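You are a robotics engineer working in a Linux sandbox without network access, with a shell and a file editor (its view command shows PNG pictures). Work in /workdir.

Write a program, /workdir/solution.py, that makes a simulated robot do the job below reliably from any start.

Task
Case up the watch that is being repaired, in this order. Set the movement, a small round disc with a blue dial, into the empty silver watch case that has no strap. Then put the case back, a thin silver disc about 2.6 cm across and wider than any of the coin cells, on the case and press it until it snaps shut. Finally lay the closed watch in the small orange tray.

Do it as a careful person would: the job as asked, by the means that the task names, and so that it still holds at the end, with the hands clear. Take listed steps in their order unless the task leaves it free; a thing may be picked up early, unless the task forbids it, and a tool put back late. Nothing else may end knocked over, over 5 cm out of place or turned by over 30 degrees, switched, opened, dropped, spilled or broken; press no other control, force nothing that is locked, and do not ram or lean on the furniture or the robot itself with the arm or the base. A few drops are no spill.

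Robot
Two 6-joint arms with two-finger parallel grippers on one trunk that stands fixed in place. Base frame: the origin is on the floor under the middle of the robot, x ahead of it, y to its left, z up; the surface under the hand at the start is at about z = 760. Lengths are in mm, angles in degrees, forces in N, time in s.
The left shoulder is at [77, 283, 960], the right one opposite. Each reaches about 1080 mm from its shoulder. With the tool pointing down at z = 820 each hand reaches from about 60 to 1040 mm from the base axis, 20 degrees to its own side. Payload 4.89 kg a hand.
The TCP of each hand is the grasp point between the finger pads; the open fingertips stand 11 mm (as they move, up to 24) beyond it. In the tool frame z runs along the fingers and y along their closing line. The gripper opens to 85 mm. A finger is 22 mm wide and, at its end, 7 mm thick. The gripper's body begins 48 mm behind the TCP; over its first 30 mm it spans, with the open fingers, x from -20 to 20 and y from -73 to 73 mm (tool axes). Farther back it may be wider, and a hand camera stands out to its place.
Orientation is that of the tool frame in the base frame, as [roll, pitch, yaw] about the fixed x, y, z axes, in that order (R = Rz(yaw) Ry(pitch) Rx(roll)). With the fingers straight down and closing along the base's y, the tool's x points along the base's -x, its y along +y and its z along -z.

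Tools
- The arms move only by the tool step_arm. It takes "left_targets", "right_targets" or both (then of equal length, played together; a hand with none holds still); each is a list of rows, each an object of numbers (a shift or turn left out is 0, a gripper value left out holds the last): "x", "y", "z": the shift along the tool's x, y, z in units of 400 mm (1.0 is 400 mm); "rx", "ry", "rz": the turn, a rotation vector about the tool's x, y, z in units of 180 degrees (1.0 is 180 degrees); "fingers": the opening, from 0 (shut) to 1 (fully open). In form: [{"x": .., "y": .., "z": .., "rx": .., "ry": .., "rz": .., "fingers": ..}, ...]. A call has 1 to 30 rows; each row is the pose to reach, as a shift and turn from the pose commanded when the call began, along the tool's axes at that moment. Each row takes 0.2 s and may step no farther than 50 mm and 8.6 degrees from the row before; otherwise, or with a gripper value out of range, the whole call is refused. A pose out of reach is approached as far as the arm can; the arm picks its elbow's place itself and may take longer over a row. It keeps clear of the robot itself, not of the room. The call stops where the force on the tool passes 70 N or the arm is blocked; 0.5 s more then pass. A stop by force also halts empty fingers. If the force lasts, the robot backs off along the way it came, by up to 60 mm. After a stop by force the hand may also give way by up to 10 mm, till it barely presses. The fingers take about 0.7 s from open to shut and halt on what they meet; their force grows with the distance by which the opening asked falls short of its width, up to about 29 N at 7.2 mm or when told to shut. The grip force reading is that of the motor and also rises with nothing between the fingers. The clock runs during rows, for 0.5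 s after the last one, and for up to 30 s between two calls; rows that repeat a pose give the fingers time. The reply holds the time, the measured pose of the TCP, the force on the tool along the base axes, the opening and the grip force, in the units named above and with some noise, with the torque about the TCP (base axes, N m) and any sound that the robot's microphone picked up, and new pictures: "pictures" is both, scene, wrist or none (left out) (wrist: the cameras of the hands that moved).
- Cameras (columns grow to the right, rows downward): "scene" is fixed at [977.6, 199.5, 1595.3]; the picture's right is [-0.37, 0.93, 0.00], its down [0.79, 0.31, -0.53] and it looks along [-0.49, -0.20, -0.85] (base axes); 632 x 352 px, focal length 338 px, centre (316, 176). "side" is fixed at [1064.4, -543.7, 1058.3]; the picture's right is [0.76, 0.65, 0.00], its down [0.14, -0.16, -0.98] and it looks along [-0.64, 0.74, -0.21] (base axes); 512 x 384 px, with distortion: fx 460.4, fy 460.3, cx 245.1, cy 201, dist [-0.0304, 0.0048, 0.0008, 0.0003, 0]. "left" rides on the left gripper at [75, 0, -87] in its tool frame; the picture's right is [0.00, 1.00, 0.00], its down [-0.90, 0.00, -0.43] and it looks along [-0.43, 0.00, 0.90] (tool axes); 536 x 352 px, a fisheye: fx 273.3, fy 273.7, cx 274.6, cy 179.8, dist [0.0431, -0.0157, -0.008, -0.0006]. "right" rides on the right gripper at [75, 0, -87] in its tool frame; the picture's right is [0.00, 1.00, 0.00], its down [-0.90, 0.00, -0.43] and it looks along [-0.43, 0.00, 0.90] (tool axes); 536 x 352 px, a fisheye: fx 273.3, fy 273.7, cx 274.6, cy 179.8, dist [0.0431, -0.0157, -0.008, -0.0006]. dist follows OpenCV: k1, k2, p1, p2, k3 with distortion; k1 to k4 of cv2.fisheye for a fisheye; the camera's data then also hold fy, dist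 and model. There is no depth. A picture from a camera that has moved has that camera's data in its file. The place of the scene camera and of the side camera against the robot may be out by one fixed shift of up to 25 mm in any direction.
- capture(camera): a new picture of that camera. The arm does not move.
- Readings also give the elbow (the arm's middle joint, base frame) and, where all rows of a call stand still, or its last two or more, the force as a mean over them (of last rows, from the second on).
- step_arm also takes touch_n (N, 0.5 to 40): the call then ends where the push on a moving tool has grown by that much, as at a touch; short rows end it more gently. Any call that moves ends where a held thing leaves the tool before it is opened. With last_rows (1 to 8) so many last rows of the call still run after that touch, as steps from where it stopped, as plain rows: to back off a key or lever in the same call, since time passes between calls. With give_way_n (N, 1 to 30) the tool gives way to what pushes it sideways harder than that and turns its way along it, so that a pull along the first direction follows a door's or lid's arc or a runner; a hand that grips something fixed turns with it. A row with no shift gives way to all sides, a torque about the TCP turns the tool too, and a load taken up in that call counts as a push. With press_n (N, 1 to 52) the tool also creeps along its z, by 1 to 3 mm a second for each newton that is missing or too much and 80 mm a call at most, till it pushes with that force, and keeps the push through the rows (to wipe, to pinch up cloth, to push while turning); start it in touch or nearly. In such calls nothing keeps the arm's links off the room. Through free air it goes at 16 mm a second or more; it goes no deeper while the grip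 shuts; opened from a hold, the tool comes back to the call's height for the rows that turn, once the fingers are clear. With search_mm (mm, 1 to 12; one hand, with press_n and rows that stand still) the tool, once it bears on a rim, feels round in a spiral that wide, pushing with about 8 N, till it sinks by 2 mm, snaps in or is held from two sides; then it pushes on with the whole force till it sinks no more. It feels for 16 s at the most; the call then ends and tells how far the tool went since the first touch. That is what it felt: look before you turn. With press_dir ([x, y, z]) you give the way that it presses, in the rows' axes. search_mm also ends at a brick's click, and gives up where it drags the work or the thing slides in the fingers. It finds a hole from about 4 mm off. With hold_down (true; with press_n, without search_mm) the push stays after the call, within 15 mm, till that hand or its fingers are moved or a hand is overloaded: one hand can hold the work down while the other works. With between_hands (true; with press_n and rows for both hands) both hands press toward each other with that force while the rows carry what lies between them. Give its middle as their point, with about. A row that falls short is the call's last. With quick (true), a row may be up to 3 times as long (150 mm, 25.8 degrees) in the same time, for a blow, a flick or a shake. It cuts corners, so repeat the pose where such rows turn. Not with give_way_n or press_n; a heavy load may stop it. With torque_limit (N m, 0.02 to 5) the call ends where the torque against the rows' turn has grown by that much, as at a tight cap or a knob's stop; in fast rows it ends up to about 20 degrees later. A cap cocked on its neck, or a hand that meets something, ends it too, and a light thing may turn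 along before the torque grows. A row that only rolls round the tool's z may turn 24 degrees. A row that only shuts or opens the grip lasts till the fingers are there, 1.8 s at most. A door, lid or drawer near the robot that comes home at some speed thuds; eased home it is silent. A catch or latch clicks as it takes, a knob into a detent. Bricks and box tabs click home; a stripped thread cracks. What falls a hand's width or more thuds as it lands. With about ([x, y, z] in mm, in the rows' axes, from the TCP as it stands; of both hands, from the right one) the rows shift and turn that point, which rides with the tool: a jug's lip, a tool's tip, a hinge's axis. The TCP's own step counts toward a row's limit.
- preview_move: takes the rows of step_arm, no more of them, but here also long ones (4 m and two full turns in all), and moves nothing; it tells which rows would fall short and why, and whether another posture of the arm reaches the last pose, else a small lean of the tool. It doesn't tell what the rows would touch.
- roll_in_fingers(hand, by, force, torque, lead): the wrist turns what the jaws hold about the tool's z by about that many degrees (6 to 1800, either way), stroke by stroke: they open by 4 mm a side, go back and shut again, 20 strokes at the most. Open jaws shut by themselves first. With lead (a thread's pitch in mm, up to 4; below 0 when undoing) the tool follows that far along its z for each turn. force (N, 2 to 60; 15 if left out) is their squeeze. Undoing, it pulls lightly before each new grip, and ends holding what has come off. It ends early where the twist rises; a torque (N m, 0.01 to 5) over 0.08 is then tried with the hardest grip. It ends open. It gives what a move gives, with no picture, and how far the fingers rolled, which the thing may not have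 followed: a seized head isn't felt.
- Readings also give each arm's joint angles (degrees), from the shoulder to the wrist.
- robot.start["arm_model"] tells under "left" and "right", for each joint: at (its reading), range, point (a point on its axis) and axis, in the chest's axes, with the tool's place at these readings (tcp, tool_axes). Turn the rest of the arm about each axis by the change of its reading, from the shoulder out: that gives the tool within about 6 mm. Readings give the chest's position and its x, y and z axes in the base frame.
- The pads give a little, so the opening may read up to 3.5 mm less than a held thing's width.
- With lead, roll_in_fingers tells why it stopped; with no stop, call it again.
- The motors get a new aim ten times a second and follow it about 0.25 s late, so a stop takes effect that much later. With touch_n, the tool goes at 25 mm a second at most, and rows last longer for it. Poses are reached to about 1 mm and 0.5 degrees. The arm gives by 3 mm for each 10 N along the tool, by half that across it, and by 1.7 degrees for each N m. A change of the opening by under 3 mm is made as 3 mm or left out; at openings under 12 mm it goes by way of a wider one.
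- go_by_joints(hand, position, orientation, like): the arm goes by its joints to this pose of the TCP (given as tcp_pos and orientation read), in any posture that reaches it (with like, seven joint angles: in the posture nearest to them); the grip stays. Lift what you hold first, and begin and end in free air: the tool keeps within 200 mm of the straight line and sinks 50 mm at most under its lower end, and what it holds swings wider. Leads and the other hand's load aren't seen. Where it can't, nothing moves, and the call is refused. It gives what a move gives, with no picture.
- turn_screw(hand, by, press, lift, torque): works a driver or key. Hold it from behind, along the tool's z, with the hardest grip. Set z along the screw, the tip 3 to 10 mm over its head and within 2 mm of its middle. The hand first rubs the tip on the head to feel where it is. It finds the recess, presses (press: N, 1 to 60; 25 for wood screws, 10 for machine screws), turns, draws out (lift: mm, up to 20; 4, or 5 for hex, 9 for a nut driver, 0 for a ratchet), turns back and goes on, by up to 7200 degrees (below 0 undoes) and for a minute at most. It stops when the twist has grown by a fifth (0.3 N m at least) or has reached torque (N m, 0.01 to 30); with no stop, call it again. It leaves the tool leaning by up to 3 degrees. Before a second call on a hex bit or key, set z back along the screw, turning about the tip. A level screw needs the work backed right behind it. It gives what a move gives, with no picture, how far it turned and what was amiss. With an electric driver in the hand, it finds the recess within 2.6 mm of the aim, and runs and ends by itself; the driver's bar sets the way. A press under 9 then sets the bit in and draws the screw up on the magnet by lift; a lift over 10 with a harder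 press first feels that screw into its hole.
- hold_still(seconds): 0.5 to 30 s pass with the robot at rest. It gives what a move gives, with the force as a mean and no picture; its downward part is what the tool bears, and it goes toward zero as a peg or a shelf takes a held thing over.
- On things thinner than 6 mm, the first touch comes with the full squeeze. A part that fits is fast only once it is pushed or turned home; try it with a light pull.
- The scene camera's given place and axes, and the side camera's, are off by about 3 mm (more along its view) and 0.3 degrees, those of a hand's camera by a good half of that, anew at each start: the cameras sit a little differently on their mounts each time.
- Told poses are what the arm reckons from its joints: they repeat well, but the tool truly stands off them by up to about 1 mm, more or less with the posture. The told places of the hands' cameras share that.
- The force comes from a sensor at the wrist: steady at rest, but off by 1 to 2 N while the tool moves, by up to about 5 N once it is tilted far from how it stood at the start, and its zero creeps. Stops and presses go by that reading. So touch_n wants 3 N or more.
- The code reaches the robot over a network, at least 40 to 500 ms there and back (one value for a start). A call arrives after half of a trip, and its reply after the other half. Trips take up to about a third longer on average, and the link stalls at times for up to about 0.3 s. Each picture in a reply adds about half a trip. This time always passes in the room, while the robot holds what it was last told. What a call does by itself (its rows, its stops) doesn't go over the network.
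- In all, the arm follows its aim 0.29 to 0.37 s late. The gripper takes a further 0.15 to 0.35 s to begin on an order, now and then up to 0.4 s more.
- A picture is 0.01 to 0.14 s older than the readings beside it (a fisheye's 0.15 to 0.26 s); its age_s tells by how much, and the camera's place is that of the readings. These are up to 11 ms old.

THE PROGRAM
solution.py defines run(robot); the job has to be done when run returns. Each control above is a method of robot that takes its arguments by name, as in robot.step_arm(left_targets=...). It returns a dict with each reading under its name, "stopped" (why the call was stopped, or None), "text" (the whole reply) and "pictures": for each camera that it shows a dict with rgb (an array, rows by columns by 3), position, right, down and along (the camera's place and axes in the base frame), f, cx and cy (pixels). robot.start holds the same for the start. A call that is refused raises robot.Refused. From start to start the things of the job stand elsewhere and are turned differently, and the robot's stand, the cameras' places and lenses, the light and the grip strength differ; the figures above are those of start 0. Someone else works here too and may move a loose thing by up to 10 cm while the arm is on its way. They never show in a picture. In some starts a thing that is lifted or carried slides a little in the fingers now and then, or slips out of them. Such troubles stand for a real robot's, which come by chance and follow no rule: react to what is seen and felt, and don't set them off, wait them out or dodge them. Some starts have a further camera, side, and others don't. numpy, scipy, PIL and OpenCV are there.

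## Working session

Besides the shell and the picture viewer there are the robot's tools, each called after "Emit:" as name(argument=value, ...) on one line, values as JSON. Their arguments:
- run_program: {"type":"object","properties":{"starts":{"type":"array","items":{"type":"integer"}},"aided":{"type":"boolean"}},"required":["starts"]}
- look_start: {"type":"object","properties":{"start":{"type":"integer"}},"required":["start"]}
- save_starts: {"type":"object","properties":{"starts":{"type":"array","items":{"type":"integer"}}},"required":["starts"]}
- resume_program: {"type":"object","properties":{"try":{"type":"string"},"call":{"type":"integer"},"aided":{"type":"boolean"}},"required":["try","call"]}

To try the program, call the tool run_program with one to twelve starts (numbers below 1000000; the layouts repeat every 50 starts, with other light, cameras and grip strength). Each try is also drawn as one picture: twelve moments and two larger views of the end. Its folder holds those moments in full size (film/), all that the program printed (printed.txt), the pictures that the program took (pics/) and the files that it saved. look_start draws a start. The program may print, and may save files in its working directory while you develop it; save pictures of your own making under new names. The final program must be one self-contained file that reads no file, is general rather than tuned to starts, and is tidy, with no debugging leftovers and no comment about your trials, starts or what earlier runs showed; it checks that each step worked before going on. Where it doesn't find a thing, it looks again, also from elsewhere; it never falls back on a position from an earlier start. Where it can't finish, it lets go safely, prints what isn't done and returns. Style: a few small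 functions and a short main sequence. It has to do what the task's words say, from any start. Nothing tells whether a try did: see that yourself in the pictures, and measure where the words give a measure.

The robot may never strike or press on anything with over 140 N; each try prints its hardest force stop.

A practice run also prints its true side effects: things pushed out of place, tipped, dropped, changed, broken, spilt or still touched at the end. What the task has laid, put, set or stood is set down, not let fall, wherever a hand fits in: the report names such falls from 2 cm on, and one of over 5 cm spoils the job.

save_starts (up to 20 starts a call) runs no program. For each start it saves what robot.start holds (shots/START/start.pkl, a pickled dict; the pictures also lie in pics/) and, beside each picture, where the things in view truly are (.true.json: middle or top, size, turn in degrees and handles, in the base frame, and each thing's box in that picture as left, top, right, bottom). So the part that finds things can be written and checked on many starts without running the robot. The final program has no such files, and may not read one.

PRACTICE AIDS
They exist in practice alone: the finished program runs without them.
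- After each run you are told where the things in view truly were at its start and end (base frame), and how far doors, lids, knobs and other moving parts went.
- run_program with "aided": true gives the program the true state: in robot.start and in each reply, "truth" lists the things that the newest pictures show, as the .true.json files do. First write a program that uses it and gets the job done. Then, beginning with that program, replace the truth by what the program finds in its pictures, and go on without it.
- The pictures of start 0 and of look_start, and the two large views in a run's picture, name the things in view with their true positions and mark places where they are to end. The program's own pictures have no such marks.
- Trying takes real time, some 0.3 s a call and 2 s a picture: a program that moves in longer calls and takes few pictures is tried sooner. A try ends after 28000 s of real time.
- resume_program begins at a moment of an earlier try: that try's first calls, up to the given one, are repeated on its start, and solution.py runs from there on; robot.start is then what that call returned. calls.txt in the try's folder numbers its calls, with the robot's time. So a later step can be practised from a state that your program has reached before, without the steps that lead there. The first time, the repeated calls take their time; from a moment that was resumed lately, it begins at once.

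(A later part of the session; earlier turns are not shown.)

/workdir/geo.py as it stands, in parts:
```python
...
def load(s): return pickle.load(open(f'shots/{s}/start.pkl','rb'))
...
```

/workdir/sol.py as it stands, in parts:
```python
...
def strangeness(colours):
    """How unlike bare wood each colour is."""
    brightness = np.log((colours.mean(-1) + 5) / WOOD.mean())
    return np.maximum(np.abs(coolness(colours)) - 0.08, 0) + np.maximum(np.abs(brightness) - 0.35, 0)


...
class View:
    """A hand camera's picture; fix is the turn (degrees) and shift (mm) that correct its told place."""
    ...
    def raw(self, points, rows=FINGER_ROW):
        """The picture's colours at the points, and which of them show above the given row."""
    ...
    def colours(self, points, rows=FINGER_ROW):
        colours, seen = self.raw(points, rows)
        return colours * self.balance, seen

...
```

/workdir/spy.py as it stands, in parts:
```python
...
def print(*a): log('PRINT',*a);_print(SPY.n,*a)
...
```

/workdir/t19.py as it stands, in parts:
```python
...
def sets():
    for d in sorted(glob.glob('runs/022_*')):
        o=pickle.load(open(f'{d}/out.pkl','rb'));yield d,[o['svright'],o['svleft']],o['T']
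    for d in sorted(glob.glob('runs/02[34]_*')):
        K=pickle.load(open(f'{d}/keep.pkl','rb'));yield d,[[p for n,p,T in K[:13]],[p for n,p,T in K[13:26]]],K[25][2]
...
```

```bash
cd /workdir; sed -n 430,850p sol.py
```

```text
                self.go([*self.place[:2], z], pace)

    def fly(self, place, yaw):
        """Goes over the things on the bench toward the place. A load is kept as low as they allow."""
        lowest = self.bench.safe_height([*place[:2], yaw])
        goal = self.within_reach([*place[:2], lowest if self.load else max(place[2], lowest)])
        poses = self.bench.route(self, np.r_[goal[:2], yaw])
        safe = np.array([self.bench.safe_height(pose) for pose in poses])
        if self.load:
            heights = ndimage.grey_dilation(safe, structure=[-24, -12, 0, 0, 0, -12, -24], mode='nearest')
        else:
            heights = np.full_like(safe, max(*safe, goal[2], self.place[2], TABLE + 190 * (len(poses) > 12)))
        heights = np.minimum(heights, self.ceiling(poses))
        if np.all(heights > safe - 1):
            pace = 20 if self.load else 45
            self.rise(heights[0], pace)
            self.follow(np.insert(poses, 2, heights, axis=1), pace)
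            goal[2] = max(goal[2], safe[-1])
            if self.place[2] > goal[2] + 3 and self.go(goal, 45, touch_n=6):
                raise Trouble(f'something is in the way of the {self.side} hand')

    def hover(self, spot, yaw):
        self.fly([*spot[:2], TABLE + 45], yaw)
        if gap(self.place, spot) > 4:
            raise Trouble(f'the {self.side} hand cannot get there')

    def touch(self, spot, start, lowest):
        """Feels straight down between two heights of the fingertips; returns their height at the touch."""
        if not self.go([*spot[:2], start + TIP], 5, touch_n=4):
            self.go([*spot[:2], start + TIP], 5, rest=1)
            if not self.go([*spot[:2], lowest + TIP], 0.5, touch_n=3):
                raise Trouble('the fingers found nothing under them')
        return self.place[2] + 0.3 * max(self.read('force')[2], 0) - TIP

    def settle(self, place):
        """Comes down on the place again and again until the joints' stickiness leaves little error."""
        self.go(place + 3 * UP, 10)
        self.go(place, 1, rest=2)
        for attempt in range(15):
            error = place - self.place
            if np.linalg.norm(error * [1, 1, 0.6]) < 0.25 + 0.02 * attempt:
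                break
            self.step([[*(0.6 * error + lift * UP), 0] for lift in (3, 3, 2, 1, 0, 0, 0)])

    def release(self):
        self.load = None
        self.grip(self.read('width') + 4.5)
        self.go(self.place + 12 * UP, 3)

    def picture(self):
        self.step(np.zeros((3, 4)))
        return View(self.robot.capture(camera=self.side)['pictures'][self.side], self.fix)

    def look(self, place, yaw, past=0):
        """A picture from the place, or from so far past it that the camera is more nearly above it."""
        self.fly([*(place[:2] + past * heading(yaw)), place[2]], yaw)
        return self.picture()

    def sweep(self, xs, y, z):
        """Pictures along a zigzag."""
        return [self.look([x, y + 35 * self.sign * (i % 2), z], 0) for i, x in enumerate(xs)]

    def calibrate(self):
        """Corrects the camera's told place from pictures of bare table."""
        spot = np.r_[self.bench.clear_spot() + [45, 0], TABLE]
        poses = (([0, 0, 70], 0), ([0, 0, 70], -60), ([0, 0, 70], 60), ([-50, 0, 70], 0), ([0, 50, 70], 0),
                 ([-30, 30, 45], 0), ([-20, 0, 140], 0))
        self.fix = fit_camera([self.look(spot + shift, yaw).picture for shift, yaw in poses])


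class Bench:
    """What is known of the table: where the parts were last seen, and what stands in the hands' way."""

    def __init__(self, robot):
        self.hands = [Hand(robot, side, self) for side in ('right', 'left')]
        self.hand = self.hands[1]
        self.obstacles = np.zeros((0, 3))
        self.sights = {}
        self.views = []
        self.surveys = 0
        self.snapped = False

    def switch_to(self, hand):
        if hand is not self.hand:
            self.hand.fly([330, 680 * self.hand.sign, TRAVEL + 40], 0)
            self.hand = hand

    def survey(self):
        """Both hands picture their halves of the bench, each time along other lines."""
        for hand in self.hands:
            hand.rise(TRAVEL)
        sweeps = []
        for hand in sorted(self.hands, key=lambda hand: hand is self.hand):
            self.switch_to(hand)
            sweeps.append(hand.sweep(range(860, 250, -50), hand.sign * (160, 90, 260)[self.surveys % 3], TRAVEL))
        self.surveys += 1
        self.views = sum(sweeps, [])
        self.obstacles = np.vstack([self.obstacles, find_obstacles(sweeps), low_things(self.views)])

    def where(self, part):
        """Where the part was last seen, else where the survey shows it."""
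        while part.name not in self.sights:
            found = candidates(self.views, part, part.likeness)
            if found:
                self.sights[part.name] = Sight(found[0])
            elif self.surveys < 3:
                self.survey()
            else:
                raise Trouble(f'the {part.name} is nowhere to be seen')
        return self.sights[part.name].centre[:2]

    def guesses(self, part):
        """Where the part should be, then what looks like it nearby, then anywhere on the bench."""
        last = self.where(part)
        yield last
        views = self.hand.sweep(np.unique(np.maximum(last[0] + np.arange(-90, 200, 65), 260)), last[1], TABLE + 150)
        yield from [place for place in candidates(views, part, 0.4) if gap(place, last) < 140][:2]
        if not self.hand.load and self.surveys < 6:
            self.survey()
            yield from candidates(self.views, part, part.likeness)[:3]

    def hand_for(self, *places):
        """The hand that can well reach these places, calibrated and with the other one out of its way."""
        stretch = {hand: gap(places, hand.base).max() for hand in self.hands}
        if not self.hand.load and stretch[self.hand] > REACH - 40:
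            self.switch_to(min(stretch, key=stretch.get))
        if not self.hand.fix.any():
            self.hand.calibrate()
        return self.hand

    def clear_spot(self):
        """The middle of the barest stretch of table close to the working hand's side of the robot."""
        plane, colours = mosaic(self.views, TABLE)
        handy = (np.abs(plane[..., :2] - [400, 100 * self.hand.sign]) < [80, 220]).all(-1)
        return plane[handy][blur(strangeness(colours), 50)[handy].argmin(), :2]

    def mark_tray(self, tray):
        """Puts the tray's true outline in the place of its rough stereo points."""
        keep = (gap(self.obstacles, tray.centre) > 50) | (self.obstacles[:, 2] > TABLE + 35)
        top = level(tray.centre, TABLE + 18, *np.linspace(-TRAY_SIDES / 2, TRAY_SIDES / 2, 12).T, tray.axis)
        self.obstacles = np.vstack([self.obstacles[keep], top.reshape(-1, 3)])

    def meeting_heights(self, pose, margin, lean=0):
        """For each box of a hand at x, y and yaw, the fingertips' height at which it would meet something."""
        near = self.obstacles[np.abs(self.obstacles[:, :2] - pose[:2]).max(1) < 200]
        away = near[:, :2] - pose[:2]
        middle, half_x, half_y, rounding, underside = HAND_BOXES.T[..., None]
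        cos, sin = heading(lean)
        x = np.abs(away @ heading(pose[2]) + cos * middle + sin * underside) - half_x
        y = np.abs(away @ heading(pose[2] + 90)) - half_y
        under = np.hypot(np.maximum(x, 0), np.maximum(y, 0)) < rounding + margin
        underside = cos * underside - sin * (middle + half_x + rounding - HAND_BOXES[0, 1])
        return np.max(under * (near[:, 2] - underside), axis=1, initial=TABLE)

    def safe_height(self, pose):
        """The lowest height of the TCP at which a hand may fly at x, y and yaw."""
        return max(self.meeting_heights(pose, 11).max(), TABLE + 4) + 8 + TIP

    def route(self, hand, goal):
        """Poses (x, y, yaw) that lead to the goal; a loaded hand keeps to the lanes where it can stay low."""
        start = np.r_[hand.place[:2], hand.yaw]
        line = np.linspace(start, goal, int(max(gap(start, goal), abs(goal[2] - start[2])) / 15) + 2)
        if not hand.load or gap(start, goal) < 60:
            return line
        lanes = np.arange(-264, 265, 12)
        poses = line[:, None] + lanes[:, None] * np.r_[heading(bearing(goal - start) + 90), 0]
        heights = np.apply_along_axis(self.safe_height, 2, poses)
        barred = (heights > hand.ceiling(poses)) | (poses[..., 0] < 250)
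        costs = 1 + ((heights - heights.min()) / 15) ** 2 + 1000 * barred
        swerve = np.abs(lanes[:, None] - lanes)
        lengths = np.where(swerve <= 24, np.hypot(15, swerve), np.inf)
        totals = [np.where(lanes == 0, 0, np.inf)]
        for cost in costs[1:-1]:
            totals.append((totals[-1] + lengths * cost[:, None]).min(1))
        chosen = [len(lanes) // 2]
        for total, cost in zip(totals[::-1], costs[::-1]):
            chosen.append((total + lengths[chosen[-1]] * cost[chosen[-1]]).argmin())
        return poses[np.arange(len(line)), chosen[::-1]]

    def best_yaw(self, place, drawback=lambda yaw: 0):
        """The yaw that leaves the hand most room at the place and when looking at it."""
        def cost(yaw):
            tight, wide = (np.sum(self.meeting_heights([*place[:2], yaw], margin) - TABLE) for margin in (5, 20))
            past = place[:2] + 40 * heading(yaw)
            looking = max(self.safe_height([*past, yaw]) - TABLE - 60, 0) + max(gap(past, self.hand.base) - REACH, 0)
            return tight + 0.3 * (wide + looking) + drawback(yaw) + 0.02 * abs(yaw - self.hand.yaw)
        return min(YAWS, key=cost)


# Finding and moving the parts

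def inspect_disc(hand, part, guess):
    """Two close looks; the second one from the yaw at which the hand is to work there."""
    def drawback(yaw):
        return part.lugs * (skew(yaw, axis) / 4) ** 2 + (400 * clutter(view, centre, part, yaw) if part.opening else 0)

    known = hand.bench.sights[part.name].yaw
    view = hand.look([*guess, TABLE + 70], hand.bench.best_yaw(guess) if known is None else known, past=30)
    centre = recognise(view, part, guess, 8)
    if centre is None:
        return None
    axis = lug_axis(view, centre)
    yaw = hand.bench.best_yaw(centre, drawback)
    view = hand.look([*centre[:2], TABLE + 48], yaw, past=40)
    centre = recognise(view, part, centre, 4)
    return None if centre is None else Sight(centre, axis, yaw, view)


def inspect_tray(hand, part, guess):
    view = hand.look([*guess, TABLE + 85], hand.bench.best_yaw(guess), past=45)
    for centre, axis in tray_outlines(guess, view):
        hand.bench.mark_tray(Sight(centre, axis))
        return Sight(centre, axis, hand.bench.best_yaw(centre, lambda yaw: (skew(yaw, axis) / 4) ** 2), view)


def draw_near(hand, part, guess):
    """Hooks a disc that lies too far for the upright hand with leaning fingers and slides it within reach."""
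    yaw, lean = bearing(guess - hand.base), (gap(guess, hand.base) - REACH + 22) / 4
    near, hook = hand.base + (REACH - 12) * heading(yaw), (part.radius + 15 - 0.45 * lean) * heading(yaw)
    room = all(hand.bench.meeting_heights([*spot, yaw], 5, lean)[1:].max() <= TABLE
               for spot in np.linspace(near, guess, 8) + hook)
    if hand.load or lean > 28 or not room:
        return None
    hand.grip(13)
    hand.hover(near, yaw)
    hand.rise(TABLE + 65)
    hand.lean(lean)
    hand.go([*(guess + hook), TABLE + 65], 10)
    centre = recognise(hand.picture(), part, guess, 8)
    if centre is not None:
        hand.touch(centre[:2] + hook, TABLE + 10, TABLE - 5)
        hand.follow([[*spot + hook, hand.place[2] + 1, hand.yaw] for spot in (centre[:2], near)], 4)
        hand.bench.sights[part.name] = Sight(near)
    hand.follow([[*spot, TABLE + 65, hand.yaw] for spot in (hand.place[:2], near)], 10)
    hand.lean(0)
    return None if centre is None else near


def find(bench, part):
    """Looks closely at each likely place in turn."""
    for guess in bench.guesses(part):
        hand = bench.hand_for(guess)
        if gap(guess, hand.base) > REACH - 4 and part is not TRAY:
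            guess = draw_near(hand, part, guess)
        sight = None if guess is None else (inspect_tray if part is TRAY else inspect_disc)(hand, part, guess)
        if sight:
            bench.sights[part.name] = sight
            return sight
    raise Trouble(f'the {part.name} was not found')


def pick(hand, part, sight):
    """Takes a disc by its edge, with the fingertips just below it or on what it lies on."""
    centre = sight.centre
    hand.grip(part.opening)
    hand.hover(centre, sight.yaw)
    ground = hand.touch(centre, min(centre[2] + 2, TABLE + 6), TABLE - 5)
    lift = min(ground, TABLE) + centre[2] - TABLE - 3.5 - ground
    if lift > 1 and not part.lugs:
        hand.go([*centre[:2], ground + TIP + lift], 3, rest=2)
    if ground > centre[2] or abs(hand.grip(0) - 2 * part.radius + 0.3) > 2:
        hand.grip(part.opening)
        raise Trouble(f'the fingers missed the {part.name}')
    hand.load, hand.hang = part, hand.place[2] - centre[2]
    hand.go(hand.place + 10 * UP, 3)


def set_down(hand, spot, yaw):
    """Lowers the load till it bears on what is below, and lets go."""
    name = hand.load.name
    hand.hover(spot, yaw)
    hand.touch(spot, TABLE + 10, TABLE - 5)
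    hand.go(hand.place + 0.3 * UP, 1)
    hand.bench.sights[name] = Sight(spot)
    hand.release()


def put_on_case(hand, case):
    """Centres the held disc on the case, with the fingertips just over the rim, and lets go."""
    aim = case.centre[:2] - held_offset(case.view, hand)
    hand.hover(aim, case.yaw)
    rim = hand.touch(aim, TABLE + 12, TABLE + 3)
    hand.settle(np.r_[aim, rim + TIP + 0.6])
    hand.bench.sights[hand.load.name] = Sight(case.centre)
    hand.release()


def gather(hand, case, part):
    """Centres a disc that lies askew on the case by closing the fingers round it across, along and across the lugs."""
    across, along = ((0, 2, 26), (90, 5, 28)) if part is BACK else ((0, 7, 21.5), (90, 7, 21.5))
    for turn, tips, opening in (across, along, across):
        hand.grip(46)
        hand.hover(case.centre, (case.axis + turn + 90) % 180 - 90)
        if not hand.go([*case.centre[:2], TABLE + tips + TIP - 0.3], 2, rest=2, touch_n=4):
            for width in np.linspace(39, opening, 4):
                hand.grip(width)
            hand.grip(46)
        hand.rise(TABLE + 45, 3)


def lies_right(hand, case, part):
    """Whether the disc lies in the middle of the case."""
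    view = hand.look([*case.centre[:2], TABLE + 50], case.yaw, past=45)
    outline = recognise(view, WATCH, case.centre, 3)
    if outline is None:
        return False
    cool = blur(coolness(view.colours(rings(outline, TABLE + 7, np.arange(3, 9.5, 0.5)))[0]), 1.5)
    if part is BACK:
        return gap(outline, case.centre) < 1.5 and np.median(cool) > 0.15 and np.ptp(cool) < 0.6
    dial, _, share = fit_circle(view, outline, TABLE + 6, part.radius, 3)
    return np.median(cool) > part.coolness[0] and share > 0.4 and gap(dial, outline) < 1.5


def set_on_case(bench, part, case_part):
    """The case is looked at before the disc is fetched, so that the loaded hand need not search."""
    bench.hand_for(bench.where(part), bench.where(case_part))
    if bench.sights[case_part.name].view is None:
        find(bench, case_part)
    if not bench.hand.load:
        sight = find(bench, part)
        if gap(sight.centre, bench.where(case_part)) > 12:
            pick(bench.hand, part, sight)
    if bench.hand.load:
        put_on_case(bench.hand, find(bench, case_part))
    case = bench.sights[case_part.name]
    if not lies_right(bench.hand, case, part):
        gather(bench.hand, case, part)
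        if not lies_right(bench.hand, case, part):
            raise Trouble(f'the {part.name} does not lie right on the case')


def press_until_snap(hand):
    """Raises the push in steps, to about 63 N at the most, till the snap is heard."""
    for force in (20, 30, 38, 45, 52):
        if not hand.bench.snapped:
            hand.step(np.zeros((6, 4)), press_n=force)
    for _ in range(6):
        if not hand.bench.snapped and hand.read('force')[2] < 60:
            hand.step([[0, 0, -1, 0]] * 4, touch_n=20)


# The job

def set_movement(bench):
    set_on_case(bench, MOVEMENT, EMPTY_CASE)


def set_back(bench):
    set_on_case(bench, BACK, FILLED_CASE)


def press_shut(bench):
    watch = find(bench, WATCH)
    hand = bench.hand
    hand.grip(0)
    hand.hover(watch.centre, watch.yaw)
    loose = hand.touch(watch.centre, TABLE + 14, TABLE + 5)
    press_until_snap(hand)
    hand.rise(TABLE + 50, 5)
    hand.lean(0)
    if not bench.snapped and hand.touch(watch.centre, TABLE + 14, TABLE + 5) > loose - 0.7:
        gather(hand, watch, BACK)
        raise Trouble('the back did not snap shut')


def lay_in_tray(bench):
    if not bench.hand.load:
        bench.hand_for(bench.where(WATCH), bench.where(TRAY))
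        if tray_holds_watch(find(bench, TRAY)):
            return
        watch = find(bench, WATCH)
        pick(bench.hand, WATCH, watch)
    hand, tray = bench.hand, bench.sights[TRAY.name]
    view = hand.look([*tray.centre, TABLE], tray.yaw)
    if not any(gap(centre, tray.centre) < 5 for centre, _ in tray_outlines(tray.centre, view, tray.view)):
        set_down(hand, bench.clear_spot(), hand.yaw)
        raise Trouble('the tray is no longer where it was')
    set_down(hand, tray.centre, tray.yaw)
    if not tray_holds_watch(find(bench, TRAY)):
        raise Trouble('the watch does not lie in the tray')


def stand_clear(bench):
    """Sets down what is still held, on bare table, and lifts the hand away."""
    hand = bench.hand
    if hand.load:
        set_down(hand, bench.clear_spot(), hand.yaw)
    hand.rise(TRAVEL)


def persist(bench, step, attempts=7):
    """Tries a step until its own checks pass; tells whether they did."""
    for attempt in range(attempts):
        try:
            if attempt:
                bench.hand.rise(TABLE + 50, 5)
                bench.hand.lean(0)
            step(bench)
            return True
        except Trouble as trouble:
            print(f'Trouble: {trouble}.')
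    return False


def run(robot):
    bench = Bench(robot)
    steps = [(Bench.survey, 'surveying the bench'), (set_movement, 'setting the movement into the case'),
             (set_back, 'putting the back on'), (press_shut, 'pressing it shut'),
             (lay_in_tray, 'laying the watch in the tray')]
    while steps and persist(bench, steps[0][0]):
        steps.pop(0)
    persist(bench, stand_clear)
    print('Not done: ' + ', '.join(name for _, name in steps) + '.' if steps else 'The closed watch lies in the tray.')
```

```bash
cd /workdir; kill 4905; cat t19.py; echo ------; cat t20.py; echo -----; cat t21.py; echo -----; cat spy.py; echo ----; cat kp.py
```

```text
import sys,pickle,glob,cv2,numpy as np,time,json
import sol
from sol import *
np.set_printoptions(precision=2,suppress=True,linewidth=200)
def sets():
    for d in sorted(glob.glob('runs/022_*')):
        o=pickle.load(open(f'{d}/out.pkl','rb'));yield d,[o['svright'],o['svleft']],o['T']
    for d in sorted(glob.glob('runs/02[34]_*')):
        K=pickle.load(open(f'{d}/keep.pkl','rb'));yield d,[[p for n,p,T in K[:13]],[p for n,p,T in K[13:26]]],K[25][2]
class R: start={}
def bench_of(sw):
    b=Bench(R);sw=[[View(p,np.zeros(6)) for p in s] for s in sw];b.views=sum(sw,[]);b.obstacles=np.vstack([find_obstacles(sw),low_things(b.views)]);return b
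def at(T,n): t=T[n];return np.array(t.get('centre',t.get('top')),float)
if __name__=='__main__':
  ims=[]
  for d,sw,T in sets():
    b=bench_of(sw);out=d[5:]
    for part,n in((MOVEMENT,'watch movement'),(BACK,'case back'),(EMPTY_CASE,'watch case')):
        plane,col=mosaic(b.views,part.heights[0])
        top=max(l for l in np.arange(0.3,1,0.02) if any(gap(c,at(T,n))<12 for c in discs(plane,col,part,l)) or l<0.31)
        out+=f' {part.name} {top:.2f} n={len(discs(plane,col,part,part.likeness))}'
    h=b.hands[1];m,c,t=at(T,'watch movement'),at(T,'watch case'),at(T,'orange parts tray')
    im=np.uint8(np.clip(mosaic(b.views,763)[1][...,::-1],0,255)).copy()
    for p in b.obstacles[b.obstacles[:,2]==770]: cv2.circle(im,(int(p[1]+520),int(p[0]-220)),1,(0,255,0),-1)
    for A,B in((m,c),(c,t)):
        h.reply={'left_tcp_pos':[*A[:2],800],'left_orientation':[180,0,180]};h.load=MOVEMENT
        ya,yb=b.best_yaw(A),b.best_yaw(B);h.reply['left_orientation'][2]=180+ya
        t0=time.time();P=b.route(h,np.r_[B[:2],yb]);t0=time.time()-t0
        H=np.array([b.safe_height(p) for p in P])-TIP-TABLE
        out+=f' | yaw {ya} {yb} max {H.max():.0f} mean {H.mean():.0f} len {gap(P[1:],P[:-1]).sum():.0f} {t0:.1f}s'
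        for p,z in zip(P,H): cv2.circle(im,(int(p[1]+520),int(p[0]-220)),int(z/4),(0,0,255) if z>40 else (0,255,255),2)
    print(out,flush=True);ims.append(cv2.resize(im,None,fx=.6,fy=.6,interpolation=cv2.INTER_AREA))
  cv2.imwrite('v/a.png',np.vstack([np.hstack(ims[i:i+3]) for i in (10,13,16)]))
------
from t19 import *
def raw(sweeps):
    clouds = [raised_points(*pair) for views in sweeps for pair in zip(views, views[1:])]
    points = np.vstack(clouds)
    votes = sum(np.isfinite(spatial.KDTree(cloud).query(points, distance_upper_bound=5)[0]) for cloud in clouds)
    return points,votes
def truth(d):
    s=d.split('start')[1];s=int(s)%50;T={}
    for f in glob.glob(f'shots/{s}/pics/*.true.json'):
        for t in json.load(open(f))['things']: T[t['name']]=t
    return T
if __name__=='__main__':
  R_={}
  for d,sw,T in sets():
    sw=[[View(p,np.zeros(6)) for p in s] for s in sw];R_[d]=raw(sw)+(at(T,'case back')[:2]-[365,170],)
  pickle.dump(R_,open('v/raw.pkl','wb'))
-----
import pickle,numpy as np,cv2
R=pickle.load(open('v/raw.pkl','rb'))
def draw(f):
    top=np.zeros((700,1100,3),np.uint8);side=np.zeros((300,1100,3),np.uint8)
    P=np.vstack([f(d,p,v)-np.r_[np.round(s/50)*50,0] for d,(p,v,s) in R.items()]);P=P[np.argsort(P[:,2])]
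    for x,y,z in P[P[:,2]>790]:
        c=cv2.applyColorMap(np.uint8([[min((z-760),255)]]),cv2.COLORMAP_JET)[0,0].tolist()
        cv2.circle(top,(int(y+600),int(x-300)),1,c,-1);cv2.circle(side,(int(y+600),int(1060-z)),1,c,-1)
    for z in range(800,1060,50): cv2.line(side,(0,1060-z),(1100,1060-z),(90,90,90));cv2.putText(side,str(z),(0,1060-z),0,.4,(255,255,255))
    return np.vstack([top,side])
if __name__=='__main__': cv2.imwrite('v/a.png',np.hstack([draw(lambda d,p,v:p[v>=k]) for k in (2,3)]))
-----


# ---- development wrapper
import pickle, time
np.set_printoptions(precision=2, suppress=True, linewidth=200)
NAMES={'movement':'watch movement','case back':'case back','empty case':'watch case','case with the movement':'watch case','closed watch':'watch case','orange tray':'orange parts tray'}
class Spy:
    def __init__(s,robot): s.r=robot;s.start=robot.start;s.Refused=robot.Refused;s.T={t['name']:t for t in robot.start.get('truth',[])};s.n=0;s.keep=[]
    def __getattr__(s,k):
        def f(**kw):
            r=getattr(s.r,k)(**kw);s.n+=1
            for t in r.get('truth',[]): s.T[t['name']]=t
            if k=='capture': s.keep.append((s.n,r['pictures'][kw['camera']],{n:s.T[n] for n in set(NAMES.values()) if n in s.T}))
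            else:
                heard=[l for l in r['text'].split('\n') if l.startswith('heard')]
                if heard or (r['stopped'] and 'as was asked' not in r['stopped']): log('!!',str(r['stopped'])[:90],heard,r['left_tcp_pos'],r['right_tcp_pos'])
            return r
        return f
LOG=[]
def log(*a): LOG.append(' '.join(str(x) for x in (SPY.n,)+a))
def tr(n):
    t=SPY.T.get(n)
    return '' if not t else f"[{n[-6:]} {t.get('centre',t.get('top'))} y{t['yaw']} t{t.get('tilt')}]"
def wrap_fn(owner,name,fmt):
    old=owner[name] if isinstance(owner,dict) else getattr(owner,name)
    def new(*a,**k):
        r=old(*a,**k);m=fmt(r,*a,**k)
        if m: log(name,m)
        return r
    owner.__setitem__(name,new) if isinstance(owner,dict) else setattr(owner,name,new)
G=globals()
wrap_fn(G,'fit_circle',lambda r,v,g,z,rad,reach,arcs=None:f"  z{z:.1f} R{rad} -> {r[0]} r{r[1]:.2f} sh{r[2]:.2f}"+(f" in hand {r[0]-g[:2]}" if arcs is not None else ''))
wrap_fn(G,'recognise',lambda r,v,p,g,reach:f"{p.name} {r} {tr(NAMES[p.name])}")
wrap_fn(G,'inspect_tray',lambda r,h,p,g:f"{r and (r.centre,r.yaw)} {tr(NAMES[p.name])}")
wrap_fn(G,'inspect_disc',lambda r,h,p,g:f"{h.side} {p.name} guess {g} yaw {r and r.yaw} hand {h.place}")
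wrap_fn(G,'candidates',lambda r,v,p:f"{p.name} {len(v)} {np.array(r[:3]).tolist()}")
wrap_fn(G,'fit_camera',lambda r,p:f"{r}")
wrap_fn(G,'put_on_case',lambda r,h,c:' '.join(tr(n) for n in('watch case','watch movement','case back')))
wrap_fn(G,'pick',lambda r,h,p:f"{p.name} w{h.read('width')} hang {h.hang:.1f}")
wrap_fn(Hand,'touch',lambda r,h,s,a,b:f"{r:.2f} at {h.place}")
wrap_fn(Hand,'settle',lambda r,h,p:f"{h.place-p}")
wrap_fn(Bench,'route',lambda r,b,h,g:h.load and np.linalg.norm(g[:2]-h.place[:2])>150 and f"{np.array(r[0]).round().tolist()} z{r[1]:.0f}")
_step=Hand.step
def step(self,path,fingers=None,**o):
    r=_step(self,path,fingers,**o)
    if 'press_n' in o or o.get('touch_n')==20: log('press',o,self.read('force'),self.place)
    return r
Hand.step=step
_print=print
def print(*a): log('PRINT',*a);_print(SPY.n,*a)
_run=run
def run(robot):
    global SPY
    SPY=Spy(robot);t=time.process_time()
    try: _run(SPY)
    finally:
        log('cpu',round(time.process_time()-t),*[tr(n) for n in set(NAMES.values())])
        open('log.txt','w').write('\n'.join(LOG)+'\n');pickle.dump(SPY.keep,open('keep.pkl','wb'))
----
import sys,pickle,cv2,numpy as np
# kp.py rundir x0,x1,y0,y1,scale,percol n1 n2 ...
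K={n:p for n,p,T in pickle.load(open(f'runs/{sys.argv[1]}/keep.pkl','rb'))}
x0,x1,y0,y1,k,m=map(float,sys.argv[2].split(','));m=int(m);ims=[]
for t in sys.argv[3:]:
    im=cv2.resize(K[int(t)]['rgb'][int(y0):int(y1),int(x0):int(x1),::-1],None,fx=k,fy=k,interpolation=cv2.INTER_CUBIC);cv2.putText(im,t,(5,20),0,0.6,(0,255,255),2);ims.append(im)
while len(ims)%m: ims.append(ims[0]*0)
cv2.imwrite('v/a.png',np.vstack([np.hstack(ims[i:i+m]) for i in range(0,len(ims),m)]))
```

```bash
cd /workdir; cat > t21.py <<'E'
import pickle,numpy as np,cv2
R=pickle.load(open('v/raw.pkl','rb'))
LUT=cv2.applyColorMap(np.arange(256,dtype=np.uint8)[None],cv2.COLORMAP_JET)[0]
def draw(P):
    top=np.zeros((700,1100,3),np.uint8);side=np.zeros((300,1100,3),np.uint8)
    P=P[np.argsort(P[:,2])];P=P[P[:,2]>790]
    P=P[(P[:,0]>302)&(P[:,0]<997)&(np.abs(P[:,1]+50)<547)&(P[:,2]<1055)]
    c=LUT[np.minimum(P[:,2]-760,255).astype(int)];I=P.astype(int)
    for a in (0,1,2):
      for b in (0,1,2):
        top[I[:,0]-300+a,I[:,1]+600+b]=c;side[1060-I[:,2]+a,I[:,1]+600+b]=c
    for z in range(800,1060,50): cv2.line(side,(0,1060-z),(1100,1060-z),(90,90,90));cv2.putText(side,str(z),(0,1060-z),0,.4,(255,255,255))
    return np.vstack([top,side])
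if __name__=='__main__':
    for d,(p,v,s) in R.items(): print(d,len(p),s)
    cv2.imwrite('v/a.png',np.hstack([draw(np.vstack([p[v>=k]-np.r_[np.round(s/50)*50,0] for d,(p,v,s) in R.items()])) for k in (2,3)]))
E
time timeout 200 python3 t21.py
```

```text
runs/022_start10 78090 [  0. 100.]
runs/022_start15 77118 [50.  0.]
runs/022_start18 80807 [0. 0.]
runs/022_start20 86844 [ 0. 50.]
runs/022_start21 80442 [0. 0.]
runs/022_start32 88970 [  0. 100.]
runs/022_start36 73744 [0. 0.]
runs/022_start39 84397 [0. 0.]
runs/022_start7 87389 [ 0. 50.]
runs/022_start9 73998 [ 0. 50.]
runs/023_start3 91670 [0. 0.]
runs/024_start10 85318 [  0. 100.]
runs/024_start13 80085 [  0. -50.]
runs/024_start17 74619 [50.  0.]
runs/024_start20 94647 [ 0. 50.]
runs/024_start26 83368 [0. 0.]
runs/024_start35 82627 [ 50. 100.]
runs/024_start4 91937 [  0. 100.]
runs/024_start54 83410 [  0. 100.]
real	0m0.591s
user	0m0.528s
sys	0m0.140s
```

View /workdir/v/a.png

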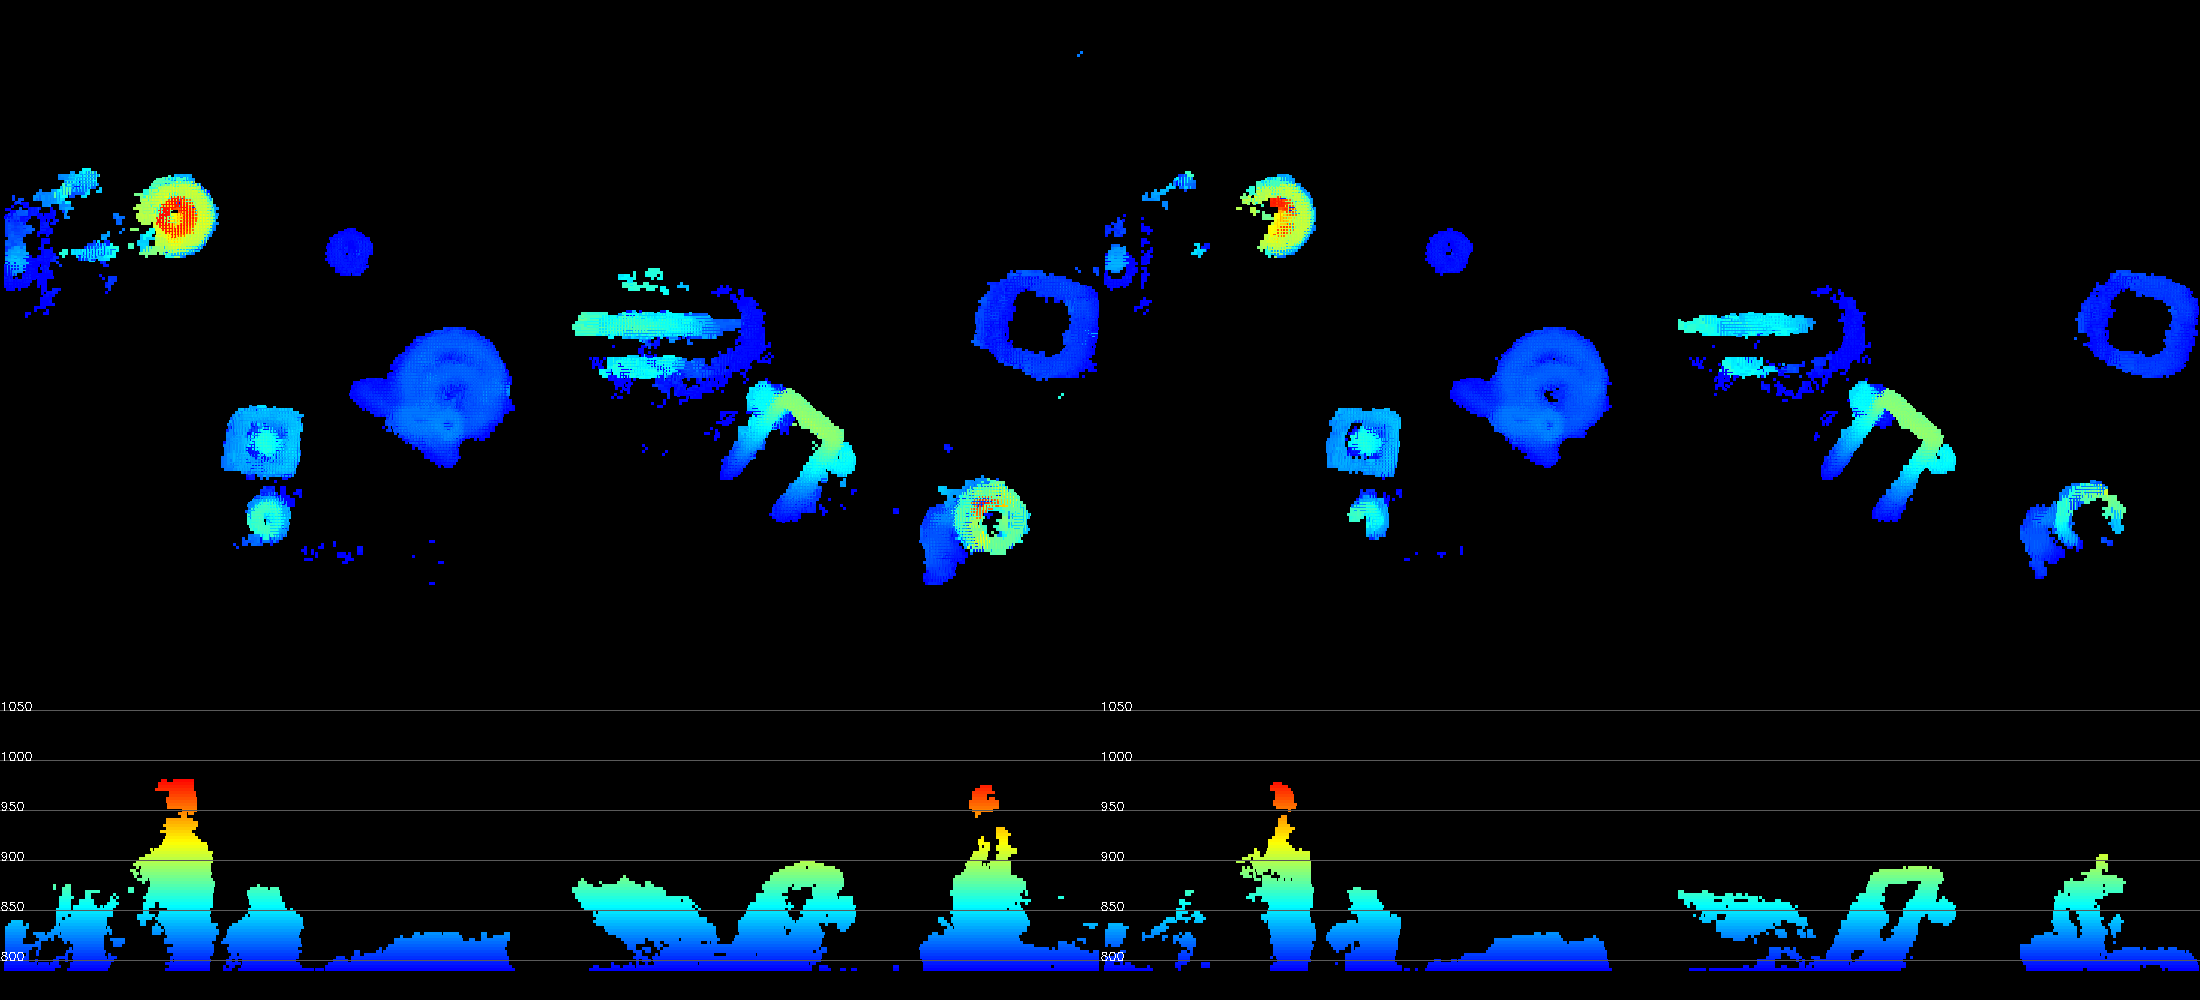

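View /workdir/v/mos18.png

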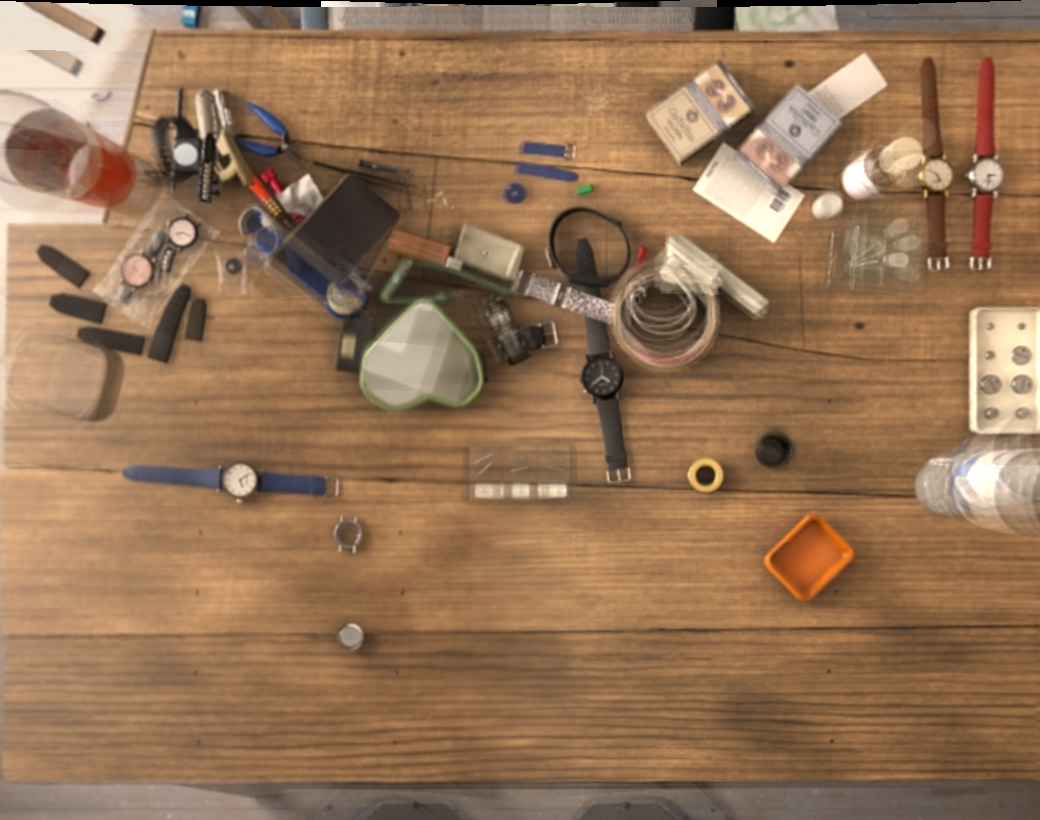

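```bash
cd /workdir; cat > t22.py <<'E'
from t19 import *
from t21 import draw,R
out=[]
for d,sw,T in sets():
    views=[View(p,np.zeros(6)) for s in sw for p in s];p,v,s=R[d];p=np.unique(p[v>=2],axis=0)
    n=len(p);pad=np.vstack([p,p[:(-n)%100]]).reshape(-1,100,3)
    bare=np.zeros(pad.shape[:2]);cnt=bare*0
    for view in views:
        c,seen=view.colours(pad);bare+=seen&(strangeness(c)<0.01);cnt+=seen
    out.append(np.c_[p-np.r_[np.round(s/50)*50,0],bare.ravel()[:n],cnt.ravel()[:n]])
A=np.vstack(out);pickle.dump(out,open('v/bare.pkl','wb'))
cv2.imwrite('v/a.png',np.hstack([draw(A[A[:,3]<k*A[:,4],:3]) for k in (0.15,0.3)]))
E
time timeout 400 python3 t22.py
```

```text
real	0m4.688s
user	0m4.352s
sys	0m0.434s
```

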